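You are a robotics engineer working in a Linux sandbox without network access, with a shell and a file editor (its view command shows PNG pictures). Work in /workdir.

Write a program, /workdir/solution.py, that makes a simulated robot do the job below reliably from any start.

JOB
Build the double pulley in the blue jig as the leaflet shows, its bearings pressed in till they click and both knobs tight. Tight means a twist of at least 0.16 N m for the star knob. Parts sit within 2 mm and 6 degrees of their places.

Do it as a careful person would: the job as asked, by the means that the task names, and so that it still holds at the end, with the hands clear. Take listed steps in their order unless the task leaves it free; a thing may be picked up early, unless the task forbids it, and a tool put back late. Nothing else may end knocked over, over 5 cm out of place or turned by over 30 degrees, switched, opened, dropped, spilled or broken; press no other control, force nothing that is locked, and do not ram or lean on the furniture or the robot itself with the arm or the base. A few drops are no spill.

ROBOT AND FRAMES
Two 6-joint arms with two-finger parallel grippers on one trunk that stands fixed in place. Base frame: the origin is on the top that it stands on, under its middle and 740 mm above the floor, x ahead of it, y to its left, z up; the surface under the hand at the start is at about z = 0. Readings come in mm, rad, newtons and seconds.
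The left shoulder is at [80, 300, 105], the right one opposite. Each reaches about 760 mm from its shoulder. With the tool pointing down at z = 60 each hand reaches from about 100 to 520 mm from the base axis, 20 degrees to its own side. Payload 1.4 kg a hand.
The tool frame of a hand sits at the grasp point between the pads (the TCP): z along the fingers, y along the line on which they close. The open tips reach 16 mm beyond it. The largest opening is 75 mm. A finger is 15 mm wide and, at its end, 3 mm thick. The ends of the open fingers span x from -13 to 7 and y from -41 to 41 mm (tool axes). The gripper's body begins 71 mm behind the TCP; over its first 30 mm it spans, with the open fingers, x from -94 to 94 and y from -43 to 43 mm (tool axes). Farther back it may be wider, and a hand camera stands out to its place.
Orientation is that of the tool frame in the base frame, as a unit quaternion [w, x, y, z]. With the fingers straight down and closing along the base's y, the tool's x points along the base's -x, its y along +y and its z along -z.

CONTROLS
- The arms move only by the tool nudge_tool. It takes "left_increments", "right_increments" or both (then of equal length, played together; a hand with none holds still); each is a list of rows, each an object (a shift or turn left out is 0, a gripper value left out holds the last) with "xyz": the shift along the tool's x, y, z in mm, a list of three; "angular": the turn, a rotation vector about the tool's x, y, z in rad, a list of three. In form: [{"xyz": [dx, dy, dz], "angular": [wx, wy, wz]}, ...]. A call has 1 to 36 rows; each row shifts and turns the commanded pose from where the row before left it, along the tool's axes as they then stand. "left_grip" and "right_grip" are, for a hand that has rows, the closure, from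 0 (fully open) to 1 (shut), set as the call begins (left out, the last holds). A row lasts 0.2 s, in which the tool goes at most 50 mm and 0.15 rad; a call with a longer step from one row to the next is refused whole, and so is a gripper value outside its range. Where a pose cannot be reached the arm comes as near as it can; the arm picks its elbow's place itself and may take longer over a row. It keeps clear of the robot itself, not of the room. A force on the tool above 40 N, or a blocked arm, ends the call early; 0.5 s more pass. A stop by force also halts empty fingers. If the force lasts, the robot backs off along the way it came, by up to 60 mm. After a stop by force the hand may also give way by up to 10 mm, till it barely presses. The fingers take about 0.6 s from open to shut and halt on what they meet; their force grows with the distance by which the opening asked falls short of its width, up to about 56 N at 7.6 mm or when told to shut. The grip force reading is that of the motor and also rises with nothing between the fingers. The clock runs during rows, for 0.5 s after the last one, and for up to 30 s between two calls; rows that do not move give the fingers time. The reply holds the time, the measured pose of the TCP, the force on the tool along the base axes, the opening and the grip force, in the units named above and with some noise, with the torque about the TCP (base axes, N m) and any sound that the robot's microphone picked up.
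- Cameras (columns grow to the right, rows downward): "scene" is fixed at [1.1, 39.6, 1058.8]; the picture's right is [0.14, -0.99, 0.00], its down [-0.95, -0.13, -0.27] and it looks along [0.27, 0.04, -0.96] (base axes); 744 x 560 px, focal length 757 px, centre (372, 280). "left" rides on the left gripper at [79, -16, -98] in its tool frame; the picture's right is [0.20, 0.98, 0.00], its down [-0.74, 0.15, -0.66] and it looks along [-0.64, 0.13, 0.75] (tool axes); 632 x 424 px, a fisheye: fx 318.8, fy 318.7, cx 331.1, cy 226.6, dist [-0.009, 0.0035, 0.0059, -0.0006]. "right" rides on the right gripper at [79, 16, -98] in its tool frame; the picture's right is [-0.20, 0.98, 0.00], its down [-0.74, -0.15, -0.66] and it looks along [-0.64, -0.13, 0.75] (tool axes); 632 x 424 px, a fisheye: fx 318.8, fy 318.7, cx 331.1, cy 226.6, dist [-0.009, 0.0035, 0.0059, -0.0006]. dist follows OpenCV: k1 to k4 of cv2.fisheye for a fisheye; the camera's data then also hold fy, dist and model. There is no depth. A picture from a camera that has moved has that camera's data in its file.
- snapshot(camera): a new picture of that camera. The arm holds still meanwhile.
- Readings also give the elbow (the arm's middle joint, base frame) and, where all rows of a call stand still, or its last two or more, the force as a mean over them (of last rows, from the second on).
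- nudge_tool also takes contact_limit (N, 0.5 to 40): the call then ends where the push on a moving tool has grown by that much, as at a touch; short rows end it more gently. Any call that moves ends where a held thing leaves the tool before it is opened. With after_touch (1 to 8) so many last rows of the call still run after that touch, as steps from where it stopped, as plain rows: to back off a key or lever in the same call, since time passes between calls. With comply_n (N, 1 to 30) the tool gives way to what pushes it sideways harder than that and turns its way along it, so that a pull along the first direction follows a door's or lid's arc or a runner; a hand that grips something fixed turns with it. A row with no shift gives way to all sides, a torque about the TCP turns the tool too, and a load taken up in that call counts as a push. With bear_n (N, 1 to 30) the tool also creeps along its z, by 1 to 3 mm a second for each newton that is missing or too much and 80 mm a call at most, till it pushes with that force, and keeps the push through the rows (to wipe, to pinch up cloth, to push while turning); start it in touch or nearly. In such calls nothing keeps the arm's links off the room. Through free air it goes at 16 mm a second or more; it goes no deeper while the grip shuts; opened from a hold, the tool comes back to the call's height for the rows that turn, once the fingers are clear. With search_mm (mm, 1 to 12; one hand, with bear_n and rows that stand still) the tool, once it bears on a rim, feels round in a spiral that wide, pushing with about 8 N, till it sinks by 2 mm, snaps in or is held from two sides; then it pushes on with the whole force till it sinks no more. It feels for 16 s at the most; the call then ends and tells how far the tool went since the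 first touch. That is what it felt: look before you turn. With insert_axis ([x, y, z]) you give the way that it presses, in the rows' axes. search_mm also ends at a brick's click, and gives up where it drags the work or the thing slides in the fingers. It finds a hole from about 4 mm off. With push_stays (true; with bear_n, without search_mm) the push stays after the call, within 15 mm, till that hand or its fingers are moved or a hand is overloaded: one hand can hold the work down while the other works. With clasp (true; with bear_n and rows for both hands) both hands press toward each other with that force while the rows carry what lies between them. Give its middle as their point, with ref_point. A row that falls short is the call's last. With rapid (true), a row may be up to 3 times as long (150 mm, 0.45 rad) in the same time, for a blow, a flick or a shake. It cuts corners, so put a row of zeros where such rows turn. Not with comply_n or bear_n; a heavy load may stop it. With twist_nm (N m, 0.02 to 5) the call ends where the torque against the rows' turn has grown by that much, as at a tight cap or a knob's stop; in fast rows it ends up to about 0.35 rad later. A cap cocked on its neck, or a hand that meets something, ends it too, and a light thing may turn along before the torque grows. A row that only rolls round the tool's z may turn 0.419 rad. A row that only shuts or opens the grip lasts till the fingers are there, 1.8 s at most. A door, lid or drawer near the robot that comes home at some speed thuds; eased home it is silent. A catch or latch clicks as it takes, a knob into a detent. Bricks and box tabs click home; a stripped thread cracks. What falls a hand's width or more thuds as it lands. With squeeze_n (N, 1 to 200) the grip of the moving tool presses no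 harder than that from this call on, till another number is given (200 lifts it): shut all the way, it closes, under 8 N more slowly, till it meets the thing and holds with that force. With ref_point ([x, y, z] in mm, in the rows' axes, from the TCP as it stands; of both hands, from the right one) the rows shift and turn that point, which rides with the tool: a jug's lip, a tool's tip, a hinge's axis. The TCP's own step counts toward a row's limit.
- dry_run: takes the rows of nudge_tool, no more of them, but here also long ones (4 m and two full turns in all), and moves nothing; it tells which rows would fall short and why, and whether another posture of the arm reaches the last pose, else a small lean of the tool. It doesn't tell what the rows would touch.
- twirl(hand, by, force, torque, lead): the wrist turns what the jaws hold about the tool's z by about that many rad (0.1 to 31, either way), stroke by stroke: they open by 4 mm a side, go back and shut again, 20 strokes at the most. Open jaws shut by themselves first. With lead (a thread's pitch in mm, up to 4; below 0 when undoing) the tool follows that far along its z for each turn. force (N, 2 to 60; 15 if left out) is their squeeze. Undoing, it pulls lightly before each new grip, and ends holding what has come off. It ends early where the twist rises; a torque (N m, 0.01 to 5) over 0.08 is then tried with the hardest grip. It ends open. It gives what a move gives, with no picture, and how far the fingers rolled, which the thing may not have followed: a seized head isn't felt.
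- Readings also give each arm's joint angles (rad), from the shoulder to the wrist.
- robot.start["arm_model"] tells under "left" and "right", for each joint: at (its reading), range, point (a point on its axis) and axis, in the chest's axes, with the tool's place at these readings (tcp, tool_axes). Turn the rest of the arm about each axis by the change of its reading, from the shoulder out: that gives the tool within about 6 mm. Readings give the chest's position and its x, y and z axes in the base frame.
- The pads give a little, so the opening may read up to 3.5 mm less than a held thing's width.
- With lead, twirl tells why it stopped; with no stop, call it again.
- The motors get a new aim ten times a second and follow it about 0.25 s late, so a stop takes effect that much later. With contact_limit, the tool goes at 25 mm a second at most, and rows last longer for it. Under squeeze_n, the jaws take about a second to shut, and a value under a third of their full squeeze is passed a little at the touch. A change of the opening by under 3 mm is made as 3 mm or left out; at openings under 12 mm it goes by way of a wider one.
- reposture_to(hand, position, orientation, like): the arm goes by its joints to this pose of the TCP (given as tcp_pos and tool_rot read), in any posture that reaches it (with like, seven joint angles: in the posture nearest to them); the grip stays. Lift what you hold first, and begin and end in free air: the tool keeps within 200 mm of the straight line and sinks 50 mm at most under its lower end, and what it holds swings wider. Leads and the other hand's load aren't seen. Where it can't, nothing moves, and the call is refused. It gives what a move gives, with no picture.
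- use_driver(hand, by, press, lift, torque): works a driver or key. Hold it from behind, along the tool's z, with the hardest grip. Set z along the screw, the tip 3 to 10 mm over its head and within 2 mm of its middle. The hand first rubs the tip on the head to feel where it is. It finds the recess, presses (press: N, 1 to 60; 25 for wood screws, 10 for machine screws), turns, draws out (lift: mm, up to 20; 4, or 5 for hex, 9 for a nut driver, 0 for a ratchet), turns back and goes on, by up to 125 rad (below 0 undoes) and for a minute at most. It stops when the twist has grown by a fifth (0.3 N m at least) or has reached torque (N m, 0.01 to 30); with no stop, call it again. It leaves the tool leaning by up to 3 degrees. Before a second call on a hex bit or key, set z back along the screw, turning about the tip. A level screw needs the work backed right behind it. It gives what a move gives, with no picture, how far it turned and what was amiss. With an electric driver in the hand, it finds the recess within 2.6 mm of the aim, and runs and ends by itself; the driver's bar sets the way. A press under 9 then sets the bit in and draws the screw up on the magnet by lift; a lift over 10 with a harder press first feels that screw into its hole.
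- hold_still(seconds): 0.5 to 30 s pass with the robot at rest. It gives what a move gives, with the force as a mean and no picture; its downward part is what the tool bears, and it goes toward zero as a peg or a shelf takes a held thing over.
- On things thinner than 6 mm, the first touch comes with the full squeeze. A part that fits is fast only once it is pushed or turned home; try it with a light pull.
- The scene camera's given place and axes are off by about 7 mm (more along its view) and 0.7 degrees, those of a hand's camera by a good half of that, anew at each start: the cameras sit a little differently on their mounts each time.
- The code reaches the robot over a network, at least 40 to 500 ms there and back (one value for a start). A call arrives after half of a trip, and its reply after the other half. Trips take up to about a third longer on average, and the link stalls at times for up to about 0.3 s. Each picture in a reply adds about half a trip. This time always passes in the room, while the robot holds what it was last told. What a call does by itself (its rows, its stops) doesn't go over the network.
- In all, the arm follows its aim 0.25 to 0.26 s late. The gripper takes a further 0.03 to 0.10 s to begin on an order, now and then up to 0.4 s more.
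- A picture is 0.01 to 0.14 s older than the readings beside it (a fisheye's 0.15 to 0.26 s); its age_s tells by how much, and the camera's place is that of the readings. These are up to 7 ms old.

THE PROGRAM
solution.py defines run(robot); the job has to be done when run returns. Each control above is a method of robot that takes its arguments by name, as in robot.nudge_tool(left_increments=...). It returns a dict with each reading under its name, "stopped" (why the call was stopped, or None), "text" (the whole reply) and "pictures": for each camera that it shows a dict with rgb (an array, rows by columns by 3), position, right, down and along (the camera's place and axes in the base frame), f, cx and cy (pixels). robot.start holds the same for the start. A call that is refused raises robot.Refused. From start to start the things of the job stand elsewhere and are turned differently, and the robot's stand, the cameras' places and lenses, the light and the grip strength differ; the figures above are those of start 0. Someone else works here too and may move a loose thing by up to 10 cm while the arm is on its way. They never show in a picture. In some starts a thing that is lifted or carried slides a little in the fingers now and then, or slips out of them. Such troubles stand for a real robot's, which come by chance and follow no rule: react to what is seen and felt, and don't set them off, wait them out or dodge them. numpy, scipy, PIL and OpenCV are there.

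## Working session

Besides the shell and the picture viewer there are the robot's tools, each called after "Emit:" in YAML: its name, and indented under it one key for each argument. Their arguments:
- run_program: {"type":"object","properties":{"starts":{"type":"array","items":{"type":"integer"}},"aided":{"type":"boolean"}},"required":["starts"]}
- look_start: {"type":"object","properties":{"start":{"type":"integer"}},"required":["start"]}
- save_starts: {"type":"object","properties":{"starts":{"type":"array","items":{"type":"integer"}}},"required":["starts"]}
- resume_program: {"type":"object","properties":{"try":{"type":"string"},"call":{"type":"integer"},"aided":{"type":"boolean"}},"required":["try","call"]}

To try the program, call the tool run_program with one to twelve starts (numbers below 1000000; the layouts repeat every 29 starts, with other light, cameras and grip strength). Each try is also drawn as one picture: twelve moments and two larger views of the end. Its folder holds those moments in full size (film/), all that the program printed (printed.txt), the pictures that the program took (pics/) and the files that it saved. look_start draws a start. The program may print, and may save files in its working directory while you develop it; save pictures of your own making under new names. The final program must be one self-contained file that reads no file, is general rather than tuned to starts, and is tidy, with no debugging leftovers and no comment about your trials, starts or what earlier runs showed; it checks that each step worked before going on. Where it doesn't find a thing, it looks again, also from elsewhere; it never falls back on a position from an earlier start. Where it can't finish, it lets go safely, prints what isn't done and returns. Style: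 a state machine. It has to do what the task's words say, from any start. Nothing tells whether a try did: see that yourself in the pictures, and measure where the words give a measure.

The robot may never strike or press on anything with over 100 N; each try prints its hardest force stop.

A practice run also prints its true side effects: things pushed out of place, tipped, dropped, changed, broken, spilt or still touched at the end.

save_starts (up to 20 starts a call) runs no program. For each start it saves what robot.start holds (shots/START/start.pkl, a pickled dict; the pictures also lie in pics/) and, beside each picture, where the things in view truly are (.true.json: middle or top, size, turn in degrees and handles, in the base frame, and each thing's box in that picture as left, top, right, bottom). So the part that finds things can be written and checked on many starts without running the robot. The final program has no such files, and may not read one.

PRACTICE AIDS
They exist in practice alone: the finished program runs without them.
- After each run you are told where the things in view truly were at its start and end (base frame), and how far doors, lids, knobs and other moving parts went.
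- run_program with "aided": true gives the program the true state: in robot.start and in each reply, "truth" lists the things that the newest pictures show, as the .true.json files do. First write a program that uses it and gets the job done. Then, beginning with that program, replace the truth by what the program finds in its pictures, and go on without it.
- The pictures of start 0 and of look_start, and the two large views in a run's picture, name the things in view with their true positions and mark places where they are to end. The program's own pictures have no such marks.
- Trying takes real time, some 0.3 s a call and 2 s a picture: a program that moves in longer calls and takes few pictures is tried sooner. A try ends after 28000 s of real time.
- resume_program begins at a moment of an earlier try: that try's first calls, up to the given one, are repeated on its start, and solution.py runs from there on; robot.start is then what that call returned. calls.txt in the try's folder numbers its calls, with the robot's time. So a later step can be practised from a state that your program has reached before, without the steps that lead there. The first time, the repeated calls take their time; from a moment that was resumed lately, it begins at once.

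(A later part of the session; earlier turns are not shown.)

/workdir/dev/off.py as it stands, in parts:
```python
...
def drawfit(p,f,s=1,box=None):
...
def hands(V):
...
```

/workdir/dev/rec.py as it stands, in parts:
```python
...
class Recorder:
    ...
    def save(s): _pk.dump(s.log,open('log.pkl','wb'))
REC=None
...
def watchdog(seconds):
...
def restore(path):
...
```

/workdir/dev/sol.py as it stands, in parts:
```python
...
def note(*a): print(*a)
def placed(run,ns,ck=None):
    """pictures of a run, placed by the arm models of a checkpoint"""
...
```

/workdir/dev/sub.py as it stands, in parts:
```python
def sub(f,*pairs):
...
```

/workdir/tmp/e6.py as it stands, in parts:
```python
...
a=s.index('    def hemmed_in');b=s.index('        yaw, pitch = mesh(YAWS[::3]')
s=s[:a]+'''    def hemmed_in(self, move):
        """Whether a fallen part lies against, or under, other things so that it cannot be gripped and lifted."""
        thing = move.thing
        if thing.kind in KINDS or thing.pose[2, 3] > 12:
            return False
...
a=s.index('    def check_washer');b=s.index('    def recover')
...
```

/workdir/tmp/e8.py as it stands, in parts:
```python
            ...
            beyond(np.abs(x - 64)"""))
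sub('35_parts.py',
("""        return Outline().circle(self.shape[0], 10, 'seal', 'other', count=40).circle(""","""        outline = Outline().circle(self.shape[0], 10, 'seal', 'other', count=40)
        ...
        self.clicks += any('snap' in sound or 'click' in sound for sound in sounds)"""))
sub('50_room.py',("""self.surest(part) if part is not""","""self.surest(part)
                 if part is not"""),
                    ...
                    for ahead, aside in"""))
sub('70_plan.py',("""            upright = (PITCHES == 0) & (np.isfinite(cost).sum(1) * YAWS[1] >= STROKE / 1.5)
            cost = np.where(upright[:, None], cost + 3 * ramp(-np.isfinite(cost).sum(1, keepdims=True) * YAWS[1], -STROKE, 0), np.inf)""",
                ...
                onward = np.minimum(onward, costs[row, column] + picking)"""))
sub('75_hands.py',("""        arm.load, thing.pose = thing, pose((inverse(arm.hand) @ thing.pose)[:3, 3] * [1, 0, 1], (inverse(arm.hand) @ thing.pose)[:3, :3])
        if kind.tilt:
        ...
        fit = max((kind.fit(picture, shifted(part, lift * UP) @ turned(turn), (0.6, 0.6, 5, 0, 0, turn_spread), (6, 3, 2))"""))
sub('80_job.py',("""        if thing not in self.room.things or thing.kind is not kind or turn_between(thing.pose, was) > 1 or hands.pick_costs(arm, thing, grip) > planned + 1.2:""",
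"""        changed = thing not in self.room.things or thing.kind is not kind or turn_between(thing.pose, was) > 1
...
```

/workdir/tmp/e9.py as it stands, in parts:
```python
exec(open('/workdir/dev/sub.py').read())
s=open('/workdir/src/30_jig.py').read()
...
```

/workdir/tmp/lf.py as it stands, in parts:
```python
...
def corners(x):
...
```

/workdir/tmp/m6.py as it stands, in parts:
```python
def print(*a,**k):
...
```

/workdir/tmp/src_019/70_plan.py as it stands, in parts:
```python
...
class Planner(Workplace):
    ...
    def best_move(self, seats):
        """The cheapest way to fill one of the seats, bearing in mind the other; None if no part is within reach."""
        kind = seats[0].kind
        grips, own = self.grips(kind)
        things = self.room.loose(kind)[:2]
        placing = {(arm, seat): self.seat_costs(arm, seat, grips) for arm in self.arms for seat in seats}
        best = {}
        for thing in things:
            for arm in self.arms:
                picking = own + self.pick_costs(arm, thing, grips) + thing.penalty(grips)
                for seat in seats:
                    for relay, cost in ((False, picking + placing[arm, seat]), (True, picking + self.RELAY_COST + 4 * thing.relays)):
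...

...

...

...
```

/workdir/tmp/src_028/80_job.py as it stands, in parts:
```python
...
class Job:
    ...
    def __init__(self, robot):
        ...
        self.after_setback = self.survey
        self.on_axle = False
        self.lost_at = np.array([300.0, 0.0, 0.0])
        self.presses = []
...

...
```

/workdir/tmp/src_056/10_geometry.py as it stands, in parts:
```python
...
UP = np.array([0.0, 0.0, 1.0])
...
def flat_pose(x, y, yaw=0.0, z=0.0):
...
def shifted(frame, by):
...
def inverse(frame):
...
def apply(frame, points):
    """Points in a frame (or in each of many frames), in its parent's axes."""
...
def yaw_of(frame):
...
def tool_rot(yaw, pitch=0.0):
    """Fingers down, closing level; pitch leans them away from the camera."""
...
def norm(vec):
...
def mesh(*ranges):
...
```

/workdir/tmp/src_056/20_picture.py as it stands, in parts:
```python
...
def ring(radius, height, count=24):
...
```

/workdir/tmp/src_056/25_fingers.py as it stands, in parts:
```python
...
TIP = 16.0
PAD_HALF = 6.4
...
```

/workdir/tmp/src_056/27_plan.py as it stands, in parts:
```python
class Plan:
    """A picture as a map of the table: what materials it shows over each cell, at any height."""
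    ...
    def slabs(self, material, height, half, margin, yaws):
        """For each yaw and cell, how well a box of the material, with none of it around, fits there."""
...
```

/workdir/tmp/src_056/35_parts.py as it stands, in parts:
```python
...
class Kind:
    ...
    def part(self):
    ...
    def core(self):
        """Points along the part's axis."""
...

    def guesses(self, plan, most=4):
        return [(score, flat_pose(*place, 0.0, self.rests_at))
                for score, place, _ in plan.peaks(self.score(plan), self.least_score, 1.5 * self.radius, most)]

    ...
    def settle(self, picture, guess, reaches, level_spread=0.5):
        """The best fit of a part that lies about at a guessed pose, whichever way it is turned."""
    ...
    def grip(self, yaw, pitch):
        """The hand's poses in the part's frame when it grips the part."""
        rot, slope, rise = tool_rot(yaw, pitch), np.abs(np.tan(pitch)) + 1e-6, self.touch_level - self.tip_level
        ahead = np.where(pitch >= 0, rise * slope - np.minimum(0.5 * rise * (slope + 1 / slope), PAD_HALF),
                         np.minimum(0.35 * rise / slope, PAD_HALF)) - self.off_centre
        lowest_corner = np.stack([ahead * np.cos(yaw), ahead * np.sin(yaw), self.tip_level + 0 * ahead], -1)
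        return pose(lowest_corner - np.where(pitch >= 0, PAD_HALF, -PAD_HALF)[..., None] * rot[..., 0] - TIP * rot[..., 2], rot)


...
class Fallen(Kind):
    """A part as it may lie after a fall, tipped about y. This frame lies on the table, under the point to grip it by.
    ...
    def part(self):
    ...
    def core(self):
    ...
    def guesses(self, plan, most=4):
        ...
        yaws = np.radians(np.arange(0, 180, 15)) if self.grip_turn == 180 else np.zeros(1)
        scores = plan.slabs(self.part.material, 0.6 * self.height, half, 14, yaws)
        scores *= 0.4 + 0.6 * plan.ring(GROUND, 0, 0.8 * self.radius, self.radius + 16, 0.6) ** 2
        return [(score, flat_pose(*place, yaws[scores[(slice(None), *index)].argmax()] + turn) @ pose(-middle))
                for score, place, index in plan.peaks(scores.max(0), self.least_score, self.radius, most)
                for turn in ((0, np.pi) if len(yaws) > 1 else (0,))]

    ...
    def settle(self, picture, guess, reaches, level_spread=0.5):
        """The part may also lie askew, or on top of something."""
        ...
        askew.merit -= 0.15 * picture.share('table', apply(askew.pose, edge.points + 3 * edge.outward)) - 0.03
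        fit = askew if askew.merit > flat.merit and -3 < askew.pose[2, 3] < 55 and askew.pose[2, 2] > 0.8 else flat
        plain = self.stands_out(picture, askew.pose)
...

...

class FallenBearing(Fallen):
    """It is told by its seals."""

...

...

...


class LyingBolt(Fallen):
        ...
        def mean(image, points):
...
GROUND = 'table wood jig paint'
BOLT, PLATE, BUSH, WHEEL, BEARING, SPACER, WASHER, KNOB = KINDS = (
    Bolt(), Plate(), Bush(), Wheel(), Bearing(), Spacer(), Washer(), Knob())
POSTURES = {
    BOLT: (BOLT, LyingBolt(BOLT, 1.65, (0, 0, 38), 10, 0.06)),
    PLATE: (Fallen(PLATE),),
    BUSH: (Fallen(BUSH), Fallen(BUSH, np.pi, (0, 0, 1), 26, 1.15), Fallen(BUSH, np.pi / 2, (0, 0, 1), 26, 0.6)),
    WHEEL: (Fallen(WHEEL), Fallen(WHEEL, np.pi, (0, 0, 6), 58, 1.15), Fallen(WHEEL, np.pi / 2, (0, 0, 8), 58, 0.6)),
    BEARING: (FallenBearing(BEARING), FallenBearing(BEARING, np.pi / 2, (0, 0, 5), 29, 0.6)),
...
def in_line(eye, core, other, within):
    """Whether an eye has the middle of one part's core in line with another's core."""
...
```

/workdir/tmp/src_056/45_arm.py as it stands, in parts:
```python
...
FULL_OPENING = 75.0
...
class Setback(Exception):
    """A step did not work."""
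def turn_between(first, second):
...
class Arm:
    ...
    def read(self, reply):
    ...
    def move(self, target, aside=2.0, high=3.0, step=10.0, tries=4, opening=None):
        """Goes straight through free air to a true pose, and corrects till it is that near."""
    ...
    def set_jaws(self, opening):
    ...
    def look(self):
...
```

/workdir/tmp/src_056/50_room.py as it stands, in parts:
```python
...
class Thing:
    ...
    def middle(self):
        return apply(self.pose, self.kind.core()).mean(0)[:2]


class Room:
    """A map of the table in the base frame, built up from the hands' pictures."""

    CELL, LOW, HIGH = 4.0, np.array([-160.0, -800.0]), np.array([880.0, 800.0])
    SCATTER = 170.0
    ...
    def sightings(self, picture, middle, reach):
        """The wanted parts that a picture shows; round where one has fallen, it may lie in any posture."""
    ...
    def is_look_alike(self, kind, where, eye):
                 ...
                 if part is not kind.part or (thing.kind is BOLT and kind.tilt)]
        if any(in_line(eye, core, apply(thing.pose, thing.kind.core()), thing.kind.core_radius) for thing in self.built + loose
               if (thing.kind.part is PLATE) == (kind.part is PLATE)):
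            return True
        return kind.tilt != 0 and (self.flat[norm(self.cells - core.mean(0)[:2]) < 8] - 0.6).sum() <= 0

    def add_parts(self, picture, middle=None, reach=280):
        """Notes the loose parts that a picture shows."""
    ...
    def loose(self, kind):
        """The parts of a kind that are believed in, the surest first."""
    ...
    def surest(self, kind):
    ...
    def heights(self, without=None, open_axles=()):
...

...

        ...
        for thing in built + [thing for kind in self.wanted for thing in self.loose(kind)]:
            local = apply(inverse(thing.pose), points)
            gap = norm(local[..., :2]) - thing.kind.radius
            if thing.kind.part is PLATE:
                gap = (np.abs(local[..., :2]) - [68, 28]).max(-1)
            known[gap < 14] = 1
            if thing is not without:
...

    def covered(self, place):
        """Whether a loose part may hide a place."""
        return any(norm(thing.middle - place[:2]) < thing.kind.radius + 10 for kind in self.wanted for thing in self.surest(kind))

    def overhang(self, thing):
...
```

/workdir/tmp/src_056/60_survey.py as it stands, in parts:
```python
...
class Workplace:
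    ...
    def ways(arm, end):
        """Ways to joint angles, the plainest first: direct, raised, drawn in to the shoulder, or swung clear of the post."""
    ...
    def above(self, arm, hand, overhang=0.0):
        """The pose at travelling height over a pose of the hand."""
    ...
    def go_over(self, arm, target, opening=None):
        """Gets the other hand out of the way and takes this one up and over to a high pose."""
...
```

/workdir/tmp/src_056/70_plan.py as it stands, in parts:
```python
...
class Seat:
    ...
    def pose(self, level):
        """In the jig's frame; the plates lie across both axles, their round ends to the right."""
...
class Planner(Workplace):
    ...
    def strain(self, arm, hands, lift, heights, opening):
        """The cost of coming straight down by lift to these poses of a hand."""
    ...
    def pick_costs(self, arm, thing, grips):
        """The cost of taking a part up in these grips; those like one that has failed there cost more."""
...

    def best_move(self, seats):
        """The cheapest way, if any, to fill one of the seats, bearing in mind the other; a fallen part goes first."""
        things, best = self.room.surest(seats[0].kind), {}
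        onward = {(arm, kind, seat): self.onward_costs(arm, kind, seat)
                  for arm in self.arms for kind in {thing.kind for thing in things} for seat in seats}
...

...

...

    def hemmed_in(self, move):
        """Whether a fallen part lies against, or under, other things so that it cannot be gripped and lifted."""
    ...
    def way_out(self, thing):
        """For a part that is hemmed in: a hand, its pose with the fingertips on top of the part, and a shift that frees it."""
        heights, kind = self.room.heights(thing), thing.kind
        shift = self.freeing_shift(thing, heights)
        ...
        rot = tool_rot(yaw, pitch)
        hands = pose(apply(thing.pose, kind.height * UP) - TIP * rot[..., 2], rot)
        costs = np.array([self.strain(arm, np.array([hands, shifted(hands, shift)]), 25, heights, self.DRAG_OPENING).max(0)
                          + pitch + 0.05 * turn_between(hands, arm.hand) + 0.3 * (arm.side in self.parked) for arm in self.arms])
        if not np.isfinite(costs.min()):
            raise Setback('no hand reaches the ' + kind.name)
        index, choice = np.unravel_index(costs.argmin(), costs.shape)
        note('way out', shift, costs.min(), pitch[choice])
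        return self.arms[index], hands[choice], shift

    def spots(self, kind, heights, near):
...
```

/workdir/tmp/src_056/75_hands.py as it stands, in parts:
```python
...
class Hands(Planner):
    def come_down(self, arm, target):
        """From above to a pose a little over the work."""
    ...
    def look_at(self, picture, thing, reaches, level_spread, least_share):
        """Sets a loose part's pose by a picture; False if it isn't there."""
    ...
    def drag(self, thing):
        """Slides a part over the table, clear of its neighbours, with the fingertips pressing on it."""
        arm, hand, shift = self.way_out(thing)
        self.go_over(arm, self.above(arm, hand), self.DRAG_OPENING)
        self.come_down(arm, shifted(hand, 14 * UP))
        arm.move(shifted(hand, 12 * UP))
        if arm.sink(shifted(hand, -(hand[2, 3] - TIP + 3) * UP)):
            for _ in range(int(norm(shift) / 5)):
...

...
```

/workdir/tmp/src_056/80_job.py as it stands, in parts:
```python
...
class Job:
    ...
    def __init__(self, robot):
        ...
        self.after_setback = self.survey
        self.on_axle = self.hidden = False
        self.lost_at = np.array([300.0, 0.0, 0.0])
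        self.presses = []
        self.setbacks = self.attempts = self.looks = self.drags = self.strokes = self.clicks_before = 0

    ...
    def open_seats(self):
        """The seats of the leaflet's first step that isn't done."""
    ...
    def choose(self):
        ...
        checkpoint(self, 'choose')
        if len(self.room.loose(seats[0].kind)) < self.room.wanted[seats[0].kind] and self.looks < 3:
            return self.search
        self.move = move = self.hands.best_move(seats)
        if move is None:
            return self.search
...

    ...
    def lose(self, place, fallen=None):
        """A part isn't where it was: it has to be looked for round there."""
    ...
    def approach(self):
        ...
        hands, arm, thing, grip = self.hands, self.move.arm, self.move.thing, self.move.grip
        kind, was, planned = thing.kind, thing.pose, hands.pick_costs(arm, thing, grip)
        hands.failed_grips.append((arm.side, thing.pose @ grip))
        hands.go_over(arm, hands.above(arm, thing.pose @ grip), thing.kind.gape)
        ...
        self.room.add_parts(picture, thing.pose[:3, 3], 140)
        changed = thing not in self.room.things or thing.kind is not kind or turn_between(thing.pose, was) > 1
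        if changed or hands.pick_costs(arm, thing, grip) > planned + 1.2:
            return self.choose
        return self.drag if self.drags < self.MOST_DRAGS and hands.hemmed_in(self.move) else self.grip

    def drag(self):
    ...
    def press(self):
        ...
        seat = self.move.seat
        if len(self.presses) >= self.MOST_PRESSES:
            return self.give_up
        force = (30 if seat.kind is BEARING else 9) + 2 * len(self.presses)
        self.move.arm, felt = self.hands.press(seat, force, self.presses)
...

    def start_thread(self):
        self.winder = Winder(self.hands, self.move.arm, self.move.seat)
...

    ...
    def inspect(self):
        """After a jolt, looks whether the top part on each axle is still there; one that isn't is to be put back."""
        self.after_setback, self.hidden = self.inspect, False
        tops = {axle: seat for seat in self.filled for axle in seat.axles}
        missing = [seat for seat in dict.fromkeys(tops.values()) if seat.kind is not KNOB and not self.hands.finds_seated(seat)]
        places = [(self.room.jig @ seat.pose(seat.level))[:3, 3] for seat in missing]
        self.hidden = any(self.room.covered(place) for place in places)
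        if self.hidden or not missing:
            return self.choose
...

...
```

```bash
cd /workdir && python3 - <<'E'
exec(open('dev/sub.py').read())
sub('35_parts.py',
('''    def guesses(self, plan, most=4):
        low, high = self.corners.min(0), self.corners.max(0)
''','''    def guesses(self, plan, most=4, level=0.0):
        low, high = self.corners.min(0), self.corners.max(0)
'''),
('''        scores = plan.slabs(self.part.material, 0.6 * self.height, half, 14, yaws)
        scores *= 0.4 + 0.6 * plan.ring(GROUND, 0, 0.8 * self.radius, self.radius + 16, 0.6) ** 2
        return [(score, flat_pose(*place, yaws[scores[(slice(None), *index)].argmax()] + turn) @ pose(-middle))
''','''        scores = plan.slabs(self.part.material, level + 0.6 * self.height, half, 14, yaws)
        scores *= 0.4 + 0.6 * plan.ring(GROUND, level, 0.8 * self.radius, self.radius + 16, 0.6) ** 2
        return [(score, flat_pose(*place, yaws[scores[(slice(None), *index)].argmax()] + turn, level) @ pose(-middle))
'''),
('-3 < askew.pose[2, 3] < 55','-3 < askew.pose[2, 3] < 68'),
('''class FallenBearing(Fallen):''','''class FallenPlate(Fallen):
    """It may also have come to lie on the ends of the bolts."""

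    def guesses(self, plan, most=4):
        return super().guesses(plan, most) + super().guesses(plan, 1, 55.0)


class FallenBearing(Fallen):'''),
('PLATE: (Fallen(PLATE),),','PLATE: (FallenPlate(PLATE),),'))
sub('50_room.py',
('''        return apply(self.pose, self.kind.core()).mean(0)[:2]
''','''        return apply(self.pose, self.kind.core()).mean(0)[:2]

    def gap(self, points):
        """How far outside the part points are, as seen from above."""
        local = apply(inverse(flat_pose(*self.pose[:2, 3], yaw_of(self.pose))), points)[..., :2]
        return (np.abs(local) - [68, 28]).max(-1) if self.kind.part is PLATE else norm(local) - self.kind.radius
'''),
('''            local = apply(inverse(thing.pose), points)
            gap = norm(local[..., :2]) - thing.kind.radius
            if thing.kind.part is PLATE:
                gap = (np.abs(local[..., :2]) - [68, 28]).max(-1)
''','''            gap = thing.gap(points)
'''),
('''    def covered(self, place):
        """Whether a loose part may hide a place."""
        return any(norm(thing.middle - place[:2]) < thing.kind.radius + 10 for kind in self.wanted for thing in self.surest(kind))
''','''    def covers(self, kind, places):
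        """The loose parts of a kind that may hide one of these places."""
        return [thing for thing in self.surest(kind) if any(thing.gap(place) < 8 for place in places)]
'''))
sub('70_plan.py',
('''    def best_move(self, seats):
        """The cheapest way, if any, to fill one of the seats, bearing in mind the other; a fallen part goes first."""
        things, best = self.room.surest(seats[0].kind), {}
''','''    def best_move(self, seats, things):
        """The cheapest way, if any, to fill one of the seats, bearing in mind the other; a fallen part goes first."""
        best = {}
'''))
sub('80_job.py',
('''        self.on_axle = self.hidden = False
''','''        self.on_axle = False
'''),
('''        self.presses = []
        self.setbacks''','''        self.presses, self.hidden = [], []
        self.setbacks'''),
('''        if len(self.room.loose(seats[0].kind)) < self.room.wanted[seats[0].kind] and self.looks < 3:
            return self.search
        self.move = move = self.hands.best_move(seats)
''','''        kind = seats[0].kind
        things = self.room.covers(kind, self.hidden) if self.hidden else self.room.surest(kind)
        if self.hidden and not things:
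            return self.inspect
        if not self.hidden and len(things) < self.room.wanted[kind] and self.looks < 3:
            return self.search
        self.move = move = self.hands.best_move(seats, things)
'''),
('''        self.after_setback, self.hidden = self.inspect, False
''','''        self.after_setback, self.hidden = self.inspect, []
'''),
('''        self.hidden = any(self.room.covered(place) for place in places)
''','''        if any(self.room.covers(seat.kind, places) for seat in self.open_seats()):
            self.hidden = places
'''),
('''        kind, was, planned = thing.kind, thing.pose, hands.pick_costs(arm, thing, grip)
''','''        kind, was, planned, was_hemmed_in = thing.kind, thing.pose, hands.pick_costs(arm, thing, grip), self.to_drag()
'''),
('''        changed = thing not in self.room.things or thing.kind is not kind or turn_between(thing.pose, was) > 1
        if changed or hands.pick_costs(arm, thing, grip) > planned + 1.2:
            return self.choose
        return self.drag if self.drags < self.MOST_DRAGS and hands.hemmed_in(self.move) else self.grip
''','''        if thing not in self.room.things or thing.kind is not kind:
            return self.choose
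        if was_hemmed_in and self.to_drag():
            return self.drag
        if turn_between(thing.pose, was) > 1 or hands.pick_costs(arm, thing, grip) > planned + 1.2:
            return self.choose
        return self.drag if self.to_drag() else self.grip

    def to_drag(self):
        return self.drags < self.MOST_DRAGS and self.hands.hemmed_in(self.move)
'''))
E
cat dev/off.py | head -30; python3 build.py tmp/m6.py
cat > tmp/t30.py <<'E'
exec(open('/workdir/dev/sol.py').read())
import time
job,ps=placed('057_start351',[924,926,928,930,932,934])
room=job.room;room.fallen[PLATE]=np.array([315.,-108,90]),170
room.things=[t for t in room.things if t.kind.part is not PLATE]
for p in ps:
    t=time.time()
    print(p.n,[(k.name,round(s,2),f.pose[:3,3].round(),round(f.share,2),round(f.merit,2)) for k,s,f in room.sightings(p,room.jig[:3,3],140) if k.part is PLATE],round(time.time()-t,1))
E
python3 tmp/t30.py
```

```text
exec(open('/workdir/dev/tools.py').read())
exec(src())
def note(*a): pass
def tag(**k): pass
def readpose(r,side):
    w,x,y,z=r[side+'_tool_rot'];return pose(r[side+'_tcp_pos'],Rotation.from_quat([x,y,z,w]).as_matrix())
def views(run):
    L=load(run);st=L[0]['reply'];out=[];last=st;prev=st
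    mount={s:inverse(readpose(st,s))@Picture(getpic(L[0],s)).pose for s in SIDES}
    for e in L[1:]:
        if e['name']!='snapshot': last=e['reply'];continue
        s=e['kw']['camera']
        if s=='scene': continue
        p=Picture(getpic(e));p.side=s;p.tags=e['tags'];p.n=e['n'];p.rep=last;p.read=p.pose.copy();p.mount=mount[s];p.truth=e['reply'].get('truth')
        p.joints=backward(s,p.pose@inverse(mount[s]));out.append(p)
    return out,st
def drawfit(p,f,s=1,box=None):
    o=cv2.resize(np.clip(p.rgb()*150,0,255).astype(np.uint8),None,fx=s,fy=s,interpolation=cv2.INTER_CUBIC)
    px=p.project_local(apply(f.local,f.outline.points))
    for u,g in zip(px,f.good): cv2.circle(o,tuple(int(a) for a in ((u+.5)*s-.5)*16),16,(255,255,0) if g else (255,0,255),-1,cv2.LINE_AA,4)
    if box:
        c=px.mean(0);h=int(max(np.ptp(px,axis=0))/2+box)*s;c=(c*s).astype(int);o=cv2.copyMakeBorder(o,h,h,h,h,0)
        c=np.clip(c,0,[o.shape[1]-2*h,o.shape[0]-2*h]);o=o[c[1]:c[1]+2*h,c[0]:c[0]+2*h]
    return o
def hands(V):
    M={}
    for s in SIDES:
        P=[p for p in V if p.side==s]
        F=[fit_fingers(p,p.mount,75) for p in P[:5]]
        M[s]=pose(-np.median([f.x for f in F if f.share>.5],0))@P[0].mount
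924 [] 0.7
926 [] 0.8
928 [] 0.8
930 [('side plate', 0.52, array([ 316., -105.,   60.]), np.float64(0.9), np.float64(0.78))] 0.8
932 [('side plate', 0.58, array([ 316., -105.,   60.]), np.float64(0.91), np.float64(0.77))] 0.8
934 [('side plate', 0.58, array([ 315., -105.,   60.]), np.float64(0.9), np.float64(0.76))] 0.8
```

```bash
cd /workdir && cat >> tmp/t30.py <<'E'
ims=[]
for p in ps[:4]:
    plan=Plan(p,room.jig[:2,3]-170,room.jig[:2,3]+170,2.0);k=POSTURES[PLATE][0]
    F=[]
    for s,g in k.guesses(plan):
        f=k.settle(p,g,(16,8,4,2));F.append(f)
        print(p.n,round(s,2),g[:3,3].round(),round(np.degrees(yaw_of(g))),'->',f.pose[:3,3].round(),round(np.degrees(yaw_of(f.pose))),round(f.share,2),round(f.merit,2))
    ims.append(drawfit(p,max(F,key=lambda f:f.merit)))
cv2.imwrite('tmp/a.png',np.vstack([np.hstack(ims[:2]),np.hstack(ims[2:])])[...,::-1])
E
python3 tmp/t30.py | tail -n +7
```

```text
924 0.51 [ 337. -117.    0.] 75 -> [ 329. -105.   19.] 77 0.28 0.26
924 0.51 [ 337. -117.    0.] -105 -> [ 326. -111.   25.] -108 0.4 0.33
924 0.35 [307. -51.   0.] 90 -> [323. -54.   6.] 78 0.36 0.34
924 0.35 [307. -51.   0.] -90 -> [305. -57.  -0.] -77 0.06 0.05
924 0.28 [361.  -3.   0.] 0 -> [369. -21.   2.] -15 0.22 0.16
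924 0.28 [361.  -3.   0.] 180 -> [369.  -5.  -0.] -174 0.07 0.06
924 0.59 [ 313. -113.   55.] 90 -> [ 315. -105.   61.] 79 0.57 0.5
924 0.59 [ 313. -113.   55.] -90 -> [ 315. -105.   61.] -102 0.95 0.84
926 0.48 [321. -33.   0.] 75 -> [321. -61.  12.] 78 0.28 0.27
926 0.48 [321. -33.   0.] -105 -> [323. -49.  -0.] -102 0.27 0.25
926 0.43 [ 339. -117.    0.] 75 -> [ 333. -110.    6.] 82 0.24 0.21
926 0.43 [ 339. -117.    0.] -105 -> [ 322. -108.   37.] -106 0.35 0.3
926 0.29 [391. -17.   0.] 165 -> [368. -17.  -1.] -179 0.26 0.19
926 0.29 [391. -17.   0.] -15 -> [368. -31.   8.] -16 0.31 0.22
926 0.25 [271.  83.   0.] 90 -> [271.  83.  -0.] 90 0.0 0.0
926 0.25 [271.  83.   0.] -90 -> [271.  83.  -0.] -90 0.0 0.0
926 0.55 [319. -87.  55.] 75 -> [317. -98.  61.] 78 0.47 0.38
926 0.55 [319. -87.  55.] -105 -> [ 316. -104.   60.] -102 0.99 0.9
928 0.47 [ 325. -175.    0.] 105 -> [ 326. -154.   14.] 86 0.28 0.23
928 0.47 [ 325. -175.    0.] -75 -> [ 323. -179.   10.] -98 0.23 0.15
928 0.47 [331. -65.   0.] 45 -> [336. -66.   0.] 40 0.06 0.06
928 0.47 [331. -65.   0.] -135 -> [335. -63.  -0.] -152 0.09 0.07
928 0.35 [ 375. -123.    0.] 75 -> [ 361. -102.   22.] 75 0.38 0.31
928 0.35 [ 375. -123.    0.] -105 -> [ 346. -109.   17.] -92 0.34 0.31
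928 0.28 [401. -45.   0.] 15 -> [385. -65.   3.] -10 0.25 0.19
928 0.28 [401. -45.   0.] -165 -> [400. -47.   0.] -168 0.03 0.03
928 0.51 [ 305. -119.   55.] 90 -> [ 311. -109.   55.] 93 0.24 0.21
928 0.51 [ 305. -119.   55.] -90 -> [ 308. -103.   60.] -90 0.34 0.32
930 0.45 [ 311. -163.    0.] 90 -> [ 317. -135.    6.] 84 0.22 0.18
930 0.45 [ 311. -163.    0.] -90 -> [ 314. -140.   21.] -96 0.26 0.2
930 0.43 [335. -71.   0.] 30 -> [324. -75.  -0.] 20 0.07 0.05
930 0.43 [335. -71.   0.] -150 -> [323. -75.   0.] -146 0.1 0.08
930 0.29 [ 303. -241.    0.] 75 -> [ 306. -239.    0.] 82 0.02 0.02
930 0.29 [ 303. -241.    0.] -105 -> [ 309. -221.    8.] -94 0.1 0.05
930 0.25 [ 481. -179.    0.] 150 -> [ 481. -179.    0.] 150 0.0 0.0
930 0.25 [ 481. -179.    0.] -30 -> [ 481. -179.    0.] -30 0.0 0.0
930 0.52 [ 311. -119.   55.] 90 -> [ 312. -105.   67.] 85 0.43 0.34
930 0.52 [ 311. -119.   55.] -90 -> [ 316. -105.   60.] -102 0.9 0.78
```

View /workdir/tmp/a.png

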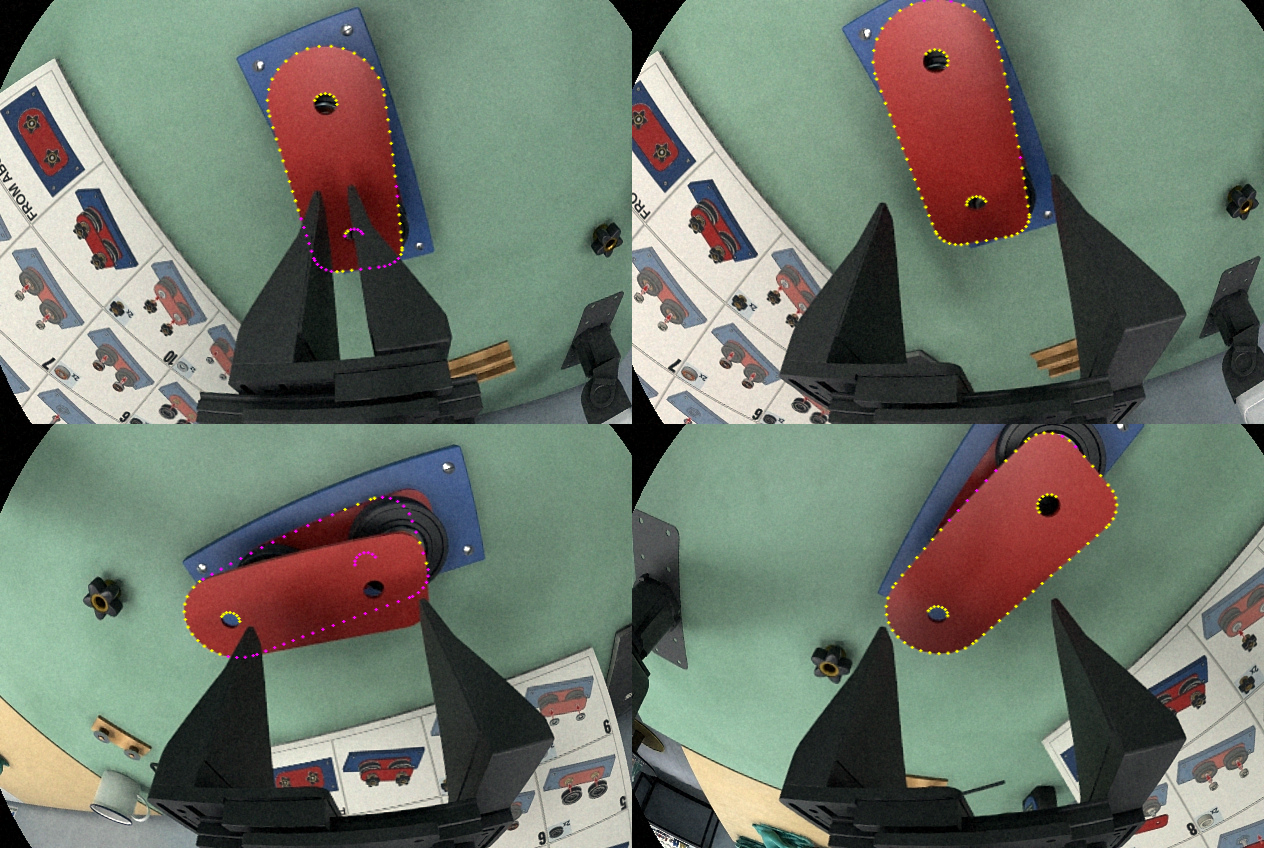

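```bash
cd /workdir && python3 - <<'E'
exec(open('dev/sub.py').read())
sub('50_room.py',
('''        if any(in_line(eye, core, apply(thing.pose, thing.kind.core()), thing.kind.core_radius) for thing in self.built + loose
               if (thing.kind.part is PLATE) == (kind.part is PLATE)):
            return True
''','''        known = [thing for thing in self.built + loose if thing.kind.part is not PLATE]
        if kind.part is PLATE:
            known = [thing for thing in self.built if thing.kind is PLATE and thing.pose[2, 3] > where[2, 3] - 15]
        if any(in_line(eye, core, apply(thing.pose, thing.kind.core()), thing.kind.core_radius) for thing in known):
            return True
'''))
sub('70_plan.py',
('''        """For a part that is hemmed in: a hand, its pose with the fingertips on top of the part, and a shift that frees it."""
''','''        """For a part that is hemmed in: a hand, its pose and opening with the fingertips on the part, and a freeing shift.

        A plate is best hooked by its two holes, with the corners of the open fingertips."""
'''),
('''        hands = pose(apply(thing.pose, kind.height * UP) - TIP * rot[..., 2], rot)
        costs = np.array([self.strain(arm, np.array([hands, shifted(hands, shift)]), 25, heights, self.DRAG_OPENING).max(0)
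                          + pitch + 0.05 * turn_between(hands, arm.hand) + 0.3 * (arm.side in self.parked) for arm in self.arms])
        if not np.isfinite(costs.min()):
            raise Setback('no hand reaches the ' + kind.name)
        index, choice = np.unravel_index(costs.argmin(), costs.shape)
        note('way out', shift, costs.min(), pitch[choice])
        return self.arms[index], hands[choice], shift
''','''        touches, ways = [(pose(apply(thing.pose, kind.height * UP) - TIP * rot[..., 2], rot), self.DRAG_OPENING, pitch)], []
        if kind.part is PLATE:
            yaw, pitch = mesh((-np.pi / 2, np.pi / 2), (-0.4, -0.25, 0.25, 0.4, 0.55, 0.7))
            touches.append((thing.pose @ on_corner(kind.height * UP, yaw, pitch), FULL_OPENING, -2.5))
        for arm in self.arms:
            for hands, opening, own in touches:
                costs = (self.strain(arm, np.array([hands, shifted(hands, shift)]), 25, heights, opening).max(0)
                         + own + 0.05 * turn_between(hands, arm.hand) + 0.3 * (arm.side in self.parked))
                ways.append((costs.min(), arm, hands[costs.argmin()], opening))
        cost, arm, hand, opening = min(ways, key=itemgetter(0))
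        if not np.isfinite(cost):
            raise Setback('no hand reaches the ' + kind.name)
        note('way out', shift, np.array([way[0] for way in ways]), opening, hand[2, :3])
        return arm, hand, opening, shift
'''))
sub('35_parts.py',
('''        rot, slope, rise = tool_rot(yaw, pitch), np.abs(np.tan(pitch)) + 1e-6, self.touch_level - self.tip_level
''','''        slope, rise = np.abs(np.tan(pitch)) + 1e-6, self.touch_level - self.tip_level
'''),
('''        lowest_corner = np.stack([ahead * np.cos(yaw), ahead * np.sin(yaw), self.tip_level + 0 * ahead], -1)
        return pose(lowest_corner - np.where(pitch >= 0, PAD_HALF, -PAD_HALF)[..., None] * rot[..., 0] - TIP * rot[..., 2], rot)
''','''        return on_corner(np.stack([ahead * np.cos(yaw), ahead * np.sin(yaw), self.tip_level + 0 * ahead], -1), yaw, pitch)


def on_corner(place, yaw, pitch):
    """The hand's poses with a place midway between the lowest corners of its fingertips."""
    rot = tool_rot(yaw, pitch)
    return pose(place - np.where(pitch >= 0, PAD_HALF, -PAD_HALF)[..., None] * rot[..., 0] - TIP * rot[..., 2], rot)
'''))
sub('75_hands.py',
('''        arm, hand, shift = self.way_out(thing)
        self.go_over(arm, self.above(arm, hand), self.DRAG_OPENING)
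        self.come_down(arm, shifted(hand, 14 * UP))
        arm.move(shifted(hand, 12 * UP))
''','''        arm, hand, opening, shift = self.way_out(thing)
        touch = inverse(thing.pose) @ hand
        self.go_over(arm, self.above(arm, hand), opening)
        self.come_down(arm, shifted(hand, 16 * UP))
        self.look_at(arm.look(), thing, (6, 3, 2), 3.0, 0.4)
        hand = shifted(thing.pose @ touch, -2 * shift / norm(shift))
        arm.move(shifted(hand, 12 * UP))
'''))
sub('80_job.py',
('''        if len(self.presses) >= self.MOST_PRESSES:
            return self.give_up
''','''        if len(self.presses) >= self.MOST_PRESSES:
            return self.take_off if seat.kind is PLATE else self.give_up
'''),
('''    def start_thread(self):''','''    def take_off(self):
        """A plate that stays up on the ends of the bolts is to be taken up again, like one that has fallen."""
        self.lose(self.room.jig[:3, 3], PLATE)
        self.room.add_parts(self.move.arm.look(), self.room.jig[:3, 3], 140)
        return self.choose

    def start_thread(self):'''))
E
python3 tmp/t30.py | head -6
cat > tmp/t31.py <<'E'
exec(open('/workdir/dev/sol.py').read())
for run,ck in (('057_start349',1361),('057_start353',652),('057_start348',183),('057_start354',498)):
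    import os
    cks=sorted(int(f[3:-4]) for f in os.listdir(f'/workdir/runs/{run}') if f.startswith('ck_'))
    ck=min(cks,key=lambda c:abs(c-ck))
    job=restore(f'/workdir/runs/{run}/ck_{ck}.pkl')
    for t in job.room.surest(PLATE):
        if t.kind in KINDS: continue
        L=inverse(job.room.jig)@t.pose
        print(run,ck,job.hidden,L[:3,3].round(),round(np.degrees(yaw_of(L))),L[:3,2].round(2))
        job.hands.way_out(t)
E
python3 tmp/t31.py
```

```text
924 [('side plate', 0.59, array([ 315., -105.,   61.]), np.float64(0.95), np.float64(0.84))] 0.7
926 [('side plate', 0.55, array([ 316., -104.,   60.]), np.float64(0.99), np.float64(0.9))] 0.8
928 [] 0.8
930 [('side plate', 0.52, array([ 316., -105.,   60.]), np.float64(0.9), np.float64(0.78))] 0.8
932 [('side plate', 0.58, array([ 316., -105.,   60.]), np.float64(0.91), np.float64(0.77))] 0.8
934 [('side plate', 0.58, array([ 315., -105.,   60.]), np.float64(0.9), np.float64(0.76))] 0.8
057_start349 1361 False [61. 63.  6.] -85 [ 0.22 -0.01  0.98]
way out [49.04  9.75  0.  ] [ 0.43 -2.36  2.4   5.23] 75.0 [-0.03  0.03 -1.  ]
057_start353 652 False [-71.  -1.   4.] -83 [-0.19  0.    0.98]
way out [-24.52  -4.88   0.  ] [19.43 -2.05 20.36 26.04] 75.0 [-0.42 -0.02 -0.9 ]
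057_start348 183 True [ 33. -29.  11.] -63 [ 0.26 -0.01  0.97]
way out [ 66.52 -44.45   0.  ] [19.78   inf 19.75  5.24] 75.0 [-0.17  0.13 -0.98]
057_start354 498 True [ 84. 131.   0.] -106 [ 0.03 -0.05  1.  ]
way out [ 9.75 49.04  0.  ] [1.4  4.93  inf  inf] 10.0 [ 0.  0. -1.]
057_start354 498 True [49. 14.  8.] -83 [ 0.26 -0.01  0.97]
way out [ 44.45 -66.52   0.  ] [ 0.44 -2.08  0.72 -1.78] 75.0 [-0.29  0.04 -0.96]
```

```bash
cd /workdir && python3 - <<'E'
exec(open('dev/sub.py').read())
sub('70_plan.py',
('''            touches.append((thing.pose @ on_corner(kind.height * UP, yaw, pitch), FULL_OPENING, -2.5))
''','''            hooks = thing.pose @ on_corner(kind.height * UP, yaw, pitch)
            trailing = (hooks[:, :3, 2] + thing.pose[:3, 2]) @ shift < 0
            touches.append((hooks, FULL_OPENING, np.where(trailing, -3.0, -3 * np.abs(pitch))))
'''))
E
cat build.py; grep -n "def restore" -A25 dev/rec.py; for a in "349 1361" "353 652" "348 183" "354 498" "351 921"; do set -- $a; grep -E "^ *$2\b" runs/057_start$1/calls.txt | cut -c1-120; done; W=150 tmp/n.sh 057_start354 440 500 'DO|SETB|INJ|DROP'; ls runs/057_start354 | grep ck_4; W=150 tmp/n.sh 057_start348 140 190 'DO|SETB|INJ|DROP'
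```

```text
import glob,sys,re
src=''.join(open(f).read() for f in sorted(glob.glob('/workdir/src/*.py')))
main=open(sys.argv[1]).read()
out=src+open('/workdir/dev/rec.py').read()+'\n'+(f'RESUME={sys.argv[2:]!r}\n')+main
open('/workdir/solution.py','w').write(out);compile(out,'solution.py','exec')
56:def restore(path):
57-    import gzip
58-    return _U(gzip.open(path,'rb')).load()
59-def truths(*names,near=None):
60-    T=[t for t in ((REC.truth or []) if REC else []) if t['name'] in names]
61-    if near is not None: T=sorted(T,key=lambda t:norm(np.subtract(t['centre'],near)))[:1]
62-    return ' '.join('<%d,%d z%d-%d y%d t%d>'%(*t['centre'][:2],*t['foot_top_z'],t['yaw'],t['tilt']) for t in T)
63-def align_note(arm,seat,jig,level,known):
64-    if not (REC and REC.truth): return
65-    at=(jig@seat.pose(level))[:3,3]
66-    P=sorted([t for t in REC.truth if t['name']==seat.kind.name],key=lambda t:norm(np.subtract(t['centre'],at)*[1,1,3]))
67-    B=sorted([t for t in REC.truth if t['name']==BOLT.name],key=lambda t:norm(np.subtract(t['centre'],at)[:2]))[:len(seat.axles)]
68-    if P and len(B)==len(seat.axles) and seat.kind is not BOLT:
69-        d=np.subtract(P[0]['centre'],np.mean([b['centre'] for b in B],0))-known;h=arm.hand[:3,:2]*[[1],[1],[0]]
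70-        note('ALIGN',seat.kind.name.split()[-1],*(d@(h/norm(h.T))),np.mean(P[0]['foot_top_z'])-seat.kind.height/2-level-known[2],float(np.arccos(-arm.hand[2,2])))
1361 2214.8 s snapshot
652 946.1 s snapshot
183 275.7 s snapshot
498 763.5 s snapshot
921 1279.4 s nudge_tool
463 DO side plate left 0.1 False [160. -120.] 0.0 pitch 0.0
480 INJECT 2 side plate [368.8 20.7 89.4]
483 SETBACK the side plate slipped out of the left hand 
483 DROP side plate [369.0 21.3 90.0] <378,39 z0-19 y-83 t14> <410,155 z0-6 y-106 t1>
498 DO side plate left 1.5 False [413.5 144.6] 0.0 pitch 0.1
ck_402.pkl
ck_404.pkl
ck_41.pkl
ck_430.pkl
ck_433.pkl
ck_436.pkl
ck_463.pkl
ck_498.pkl
144 DO side plate left 0.1 False [80. 120.] 0.0 pitch 0.1
161 INJECT 2 side plate [324.3 26.3 88.1]
164 SETBACK the side plate slipped out of the left hand 
164 DROP side plate [326.1 25.7 89.1 ] <362,-4 z-1-29 y-64 t14> <320,328 z16-19 y-96 t0>
183 DO side plate left 15.7 True [343.2 -11.2] 0.0 pitch 0.6
185 DO side plate left 14.7 True [342.8 -10.8] 0.0 pitch 0.4
187 DO side plate right 15.6 True [342.6 -11.4] 0.0 pitch 0.5
190 DO side plate left 2.5 True [322.6 323.8] 0.0 pitch 0.0
```

```bash
cd /workdir && cat > tmp/m16.py <<'E'
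CASES=[(2214.8,349,1361,1361,'choose',1),(946.1,353,652,652,'choose',1),(275.7,348,183,183,'inspect',3),(763.5,354,498,498,'inspect',3),(1279.4,351,921,901,'check',1)]
def run(robot):
    global REC
    _,start,call,ck,state,n=min(CASES,key=lambda c:abs(c[0]-robot.start['t']))
    watchdog(1500);robot=REC=Recorder(robot,call)
    try:
        job=restore(f'/workdir/runs/057_start{start}/ck_{ck}.pkl')
        job.hidden=[];goal=len(job.filled)+1
        if start==351:
            seats=job.open_seats();job.move=job.hands.best_move(seats,job.room.surest(PLATE))
            job.room.things=[t for t in job.room.things if t.kind.part is not PLATE]
            for a in job.hands.arms: a.read(robot.start);a.aim=a.tool
            job.move.arm=job.hands.arms[1];job.hands.parked={'left'};job.move.arm.set_jaws(12)
            job.lose(np.array([315.,-108,90]),PLATE)
        job.MOST_SETBACKS=job.setbacks+6;job.MOST_ATTEMPTS=20;job.attempts=0
        old_=Job.seated
        def seated(self):
            s=old_(self)
            if len(self.filled)<goal: return s
            print('reached')
        Job.seated=seated
        job.run(getattr(job,state))
    except BaseException: print(_tb.format_exc()[-600:],flush=True)
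    robot.save()
E
python3 build.py tmp/m16.py
```

```text
(no output)
```

Emit:
resume_program:
  try: "057_start348"
  call: 183
  aided: true

```text
start 348: the program ran to its end; ended at 890 s after 388 calls; force stops 0; side effects: none; picture: runs/058_start348/film.png
truly, at the start (base frame, mm): side plate middle [230.0, 337.0, 18.0], turned -96.0 degrees; side plate middle [320.0, 328.0, 18.0], turned -96.0 degrees; axle bolt middle [249.0, 55.0, 26.0], turned -92.0 degrees; flanged bush middle [433.0, 69.0, 5.0], turned 40.0 degrees; pulley wheel middle [149.0, -153.0, 8.0], turned 150.0 degrees; spacer middle [341.0, -191.0, 4.0], turned 0.0 degrees; washer middle [294.0, -293.0, 17.0], turned -104.0 degrees; axle bolt middle [204.0, 12.0, 26.0], turned 99.0 degrees; flanged bush middle [441.0, 179.0, 5.0], turned 34.0 degrees; pulley wheel middle [433.0, -302.0, 8.0], turned 25.0 degrees; spacer middle [200.0, -82.0, 4.0], turned 4.0 degrees; washer middle [344.0, -306.0, 17.0], turned -104.0 degrees; ball bearing middle [257.0, -6.0, 5.0], turned -35.0 degrees; star knob middle [209.0, 121.0, 11.0], turned -172.0 degrees; ball bearing middle [399.0, -145.0, 5.0], turned 36.0 degrees; star knob middle [407.0, -29.0, 11.0], turned -101.0 degrees
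truly, at the end (base frame, mm): side plate middle [328.0, 24.0, 18.0], turned -90.0 degrees; side plate middle [320.0, 328.0, 18.0], turned -96.0 degrees; axle bolt middle [328.0, -15.0, 36.0], turned -29.0 degrees; flanged bush middle [433.0, 69.0, 5.0], turned 40.0 degrees; pulley wheel middle [149.0, -153.0, 8.0], turned 150.0 degrees; spacer middle [341.0, -191.0, 4.0], turned 0.0 degrees; washer middle [294.0, -293.0, 17.0], turned -104.0 degrees; axle bolt middle [328.0, 65.0, 36.0], turned -90.0 degrees; pulley wheel middle [433.0, -302.0, 8.0], turned 25.0 degrees; spacer middle [200.0, -82.0, 4.0], turned 4.0 degrees; washer middle [344.0, -306.0, 17.0], turned -104.0 degrees; ball bearing middle [257.0, -6.0, 5.0], turned -35.0 degrees; star knob middle [209.0, 122.0, 11.0], turned -172.0 degrees; ball bearing middle [399.0, -145.0, 5.0], turned 36.0 degrees; star knob middle [472.0, -43.0, 11.0], turned -38.0 degrees; washer pegs middle [319.0, -299.0, 10.0], turned -104.0 degrees
reached
```

Emit:
resume_program:
  try: "057_start353"
  call: 652
  aided: true

```text
start 353: the program ran to its end; ended at 1216 s after 141 calls; force stops 0; side effects: none; picture: runs/059_start353/film.png
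truly, at the start (base frame, mm): side plate middle [295.0, 577.0, 18.0], turned -79.0 degrees; side plate middle [383.0, 594.0, 18.0], turned -79.0 degrees; axle bolt middle [115.0, 474.0, 26.0], turned -169.0 degrees; flanged bush middle [313.0, 466.0, 5.0], turned -30.0 degrees; pulley wheel middle [180.0, -82.0, 8.0], turned -87.0 degrees; spacer middle [298.0, -68.0, 4.0], turned 19.0 degrees; washer middle [303.0, -133.0, 17.0], turned -104.0 degrees; flanged bush middle [422.0, 419.0, 5.0], turned -22.0 degrees; pulley wheel middle [82.0, 112.0, 8.0], turned -37.0 degrees; spacer middle [412.0, -112.0, 4.0], turned -135.0 degrees; washer middle [353.0, -146.0, 17.0], turned -104.0 degrees; ball bearing middle [317.0, -6.0, 5.0], turned 140.0 degrees; star knob middle [264.0, 288.0, 11.0], turned 9.0 degrees; ball bearing middle [297.0, 86.0, 5.0], turned -95.0 degrees; star knob middle [228.0, 212.0, 11.0], turned 170.0 degrees; enamel mug middle [568.0, -305.0, 40.0], turned 50.0 degrees
truly, at the end (base frame, mm): side plate middle [329.0, 225.0, 48.0], turned -90.0 degrees; side plate middle [329.0, 225.0, 18.0], turned -90.0 degrees; axle bolt middle [328.0, 265.0, 36.0], turned -148.0 degrees; pulley wheel middle [329.0, 265.0, 30.0], turned -64.0 degrees; washer middle [303.0, -133.0, 17.0], turned -104.0 degrees; axle bolt middle [329.0, 185.0, 36.0], turned 30.0 degrees; washer middle [353.0, -146.0, 17.0], turned -104.0 degrees; star knob middle [265.0, 325.0, 11.0], turned 21.0 degrees; star knob middle [122.0, 236.0, 11.0], turned 102.0 degrees; pulley leaflet middle [601.0, 223.0, 133.0], turned -87.0 degrees; washer pegs middle [328.0, -139.0, 10.0], turned -104.0 degrees; plate rest middle [339.0, 585.0, 8.0], turned -79.0 degrees; enamel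 mug middle [568.0, -305.0, 40.0], turned 50.0 degrees; hex key middle [548.0, -135.0, 3.0], turned -115.0 degrees
Setback: the side plate slipped out of the left hand
reached
```

Emit:
resume_program:
  try: "057_start354"
  call: 498
  aided: true

```text
start 354: the program ran to its end; ended at 910 s after 103 calls; force stops 0; side effects: none; picture: runs/060_start354/film.png
truly, at the start (base frame, mm): side plate middle [347.0, 312.0, 18.0], turned -88.0 degrees; side plate middle [437.0, 315.0, 18.0], turned -88.0 degrees; axle bolt middle [432.0, -40.0, 26.0], turned 48.0 degrees; flanged bush middle [413.0, 166.0, 5.0], turned -156.0 degrees; pulley wheel middle [421.0, 30.0, 8.0], turned 61.0 degrees; spacer middle [518.0, -253.0, 4.0], turned -165.0 degrees; washer middle [322.0, -274.0, 17.0], turned -83.0 degrees; axle bolt middle [233.0, 55.0, 26.0], turned -48.0 degrees; flanged bush middle [202.0, 169.0, 5.0], turned -55.0 degrees; pulley wheel middle [218.0, -380.0, 8.0], turned 14.0 degrees; spacer middle [294.0, -165.0, 4.0], turned -18.0 degrees; washer middle [373.0, -267.0, 17.0], turned -83.0 degrees; ball bearing middle [397.0, -412.0, 5.0], turned 62.0 degrees; star knob middle [85.0, 102.0, 11.0], turned 144.0 degrees; ball bearing middle [310.0, -392.0, 5.0], turned 49.0 degrees; star knob middle [325.0, 174.0, 11.0], turned -154.0 degrees
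truly, at the end (base frame, mm): side plate middle [381.0, 36.0, 9.0], turned -87.0 degrees; side plate middle [328.0, 25.0, 18.0], turned -91.0 degrees; axle bolt middle [328.0, -15.0, 36.0], turned 31.0 degrees; flanged bush middle [425.0, 229.0, 5.0], turned -152.0 degrees; pulley wheel middle [457.0, 78.0, 8.0], turned 62.0 degrees; spacer middle [518.0, -253.0, 4.0], turned -165.0 degrees; washer middle [322.0, -274.0, 17.0], turned -83.0 degrees; axle bolt middle [328.0, 65.0, 36.0], turned 31.0 degrees; flanged bush middle [202.0, 169.0, 5.0], turned -55.0 degrees; pulley wheel middle [218.0, -380.0, 8.0], turned 14.0 degrees; spacer middle [294.0, -165.0, 4.0], turned -18.0 degrees; washer middle [373.0, -267.0, 17.0], turned -83.0 degrees; ball bearing middle [397.0, -412.0, 5.0], turned 62.0 degrees; star knob middle [85.0, 102.0, 11.0], turned 144.0 degrees; ball bearing middle [310.0, -392.0, 5.0], turned 49.0 degrees; star knob middle [322.0, 181.0, 11.0], turned -148.0 degrees
reached
```

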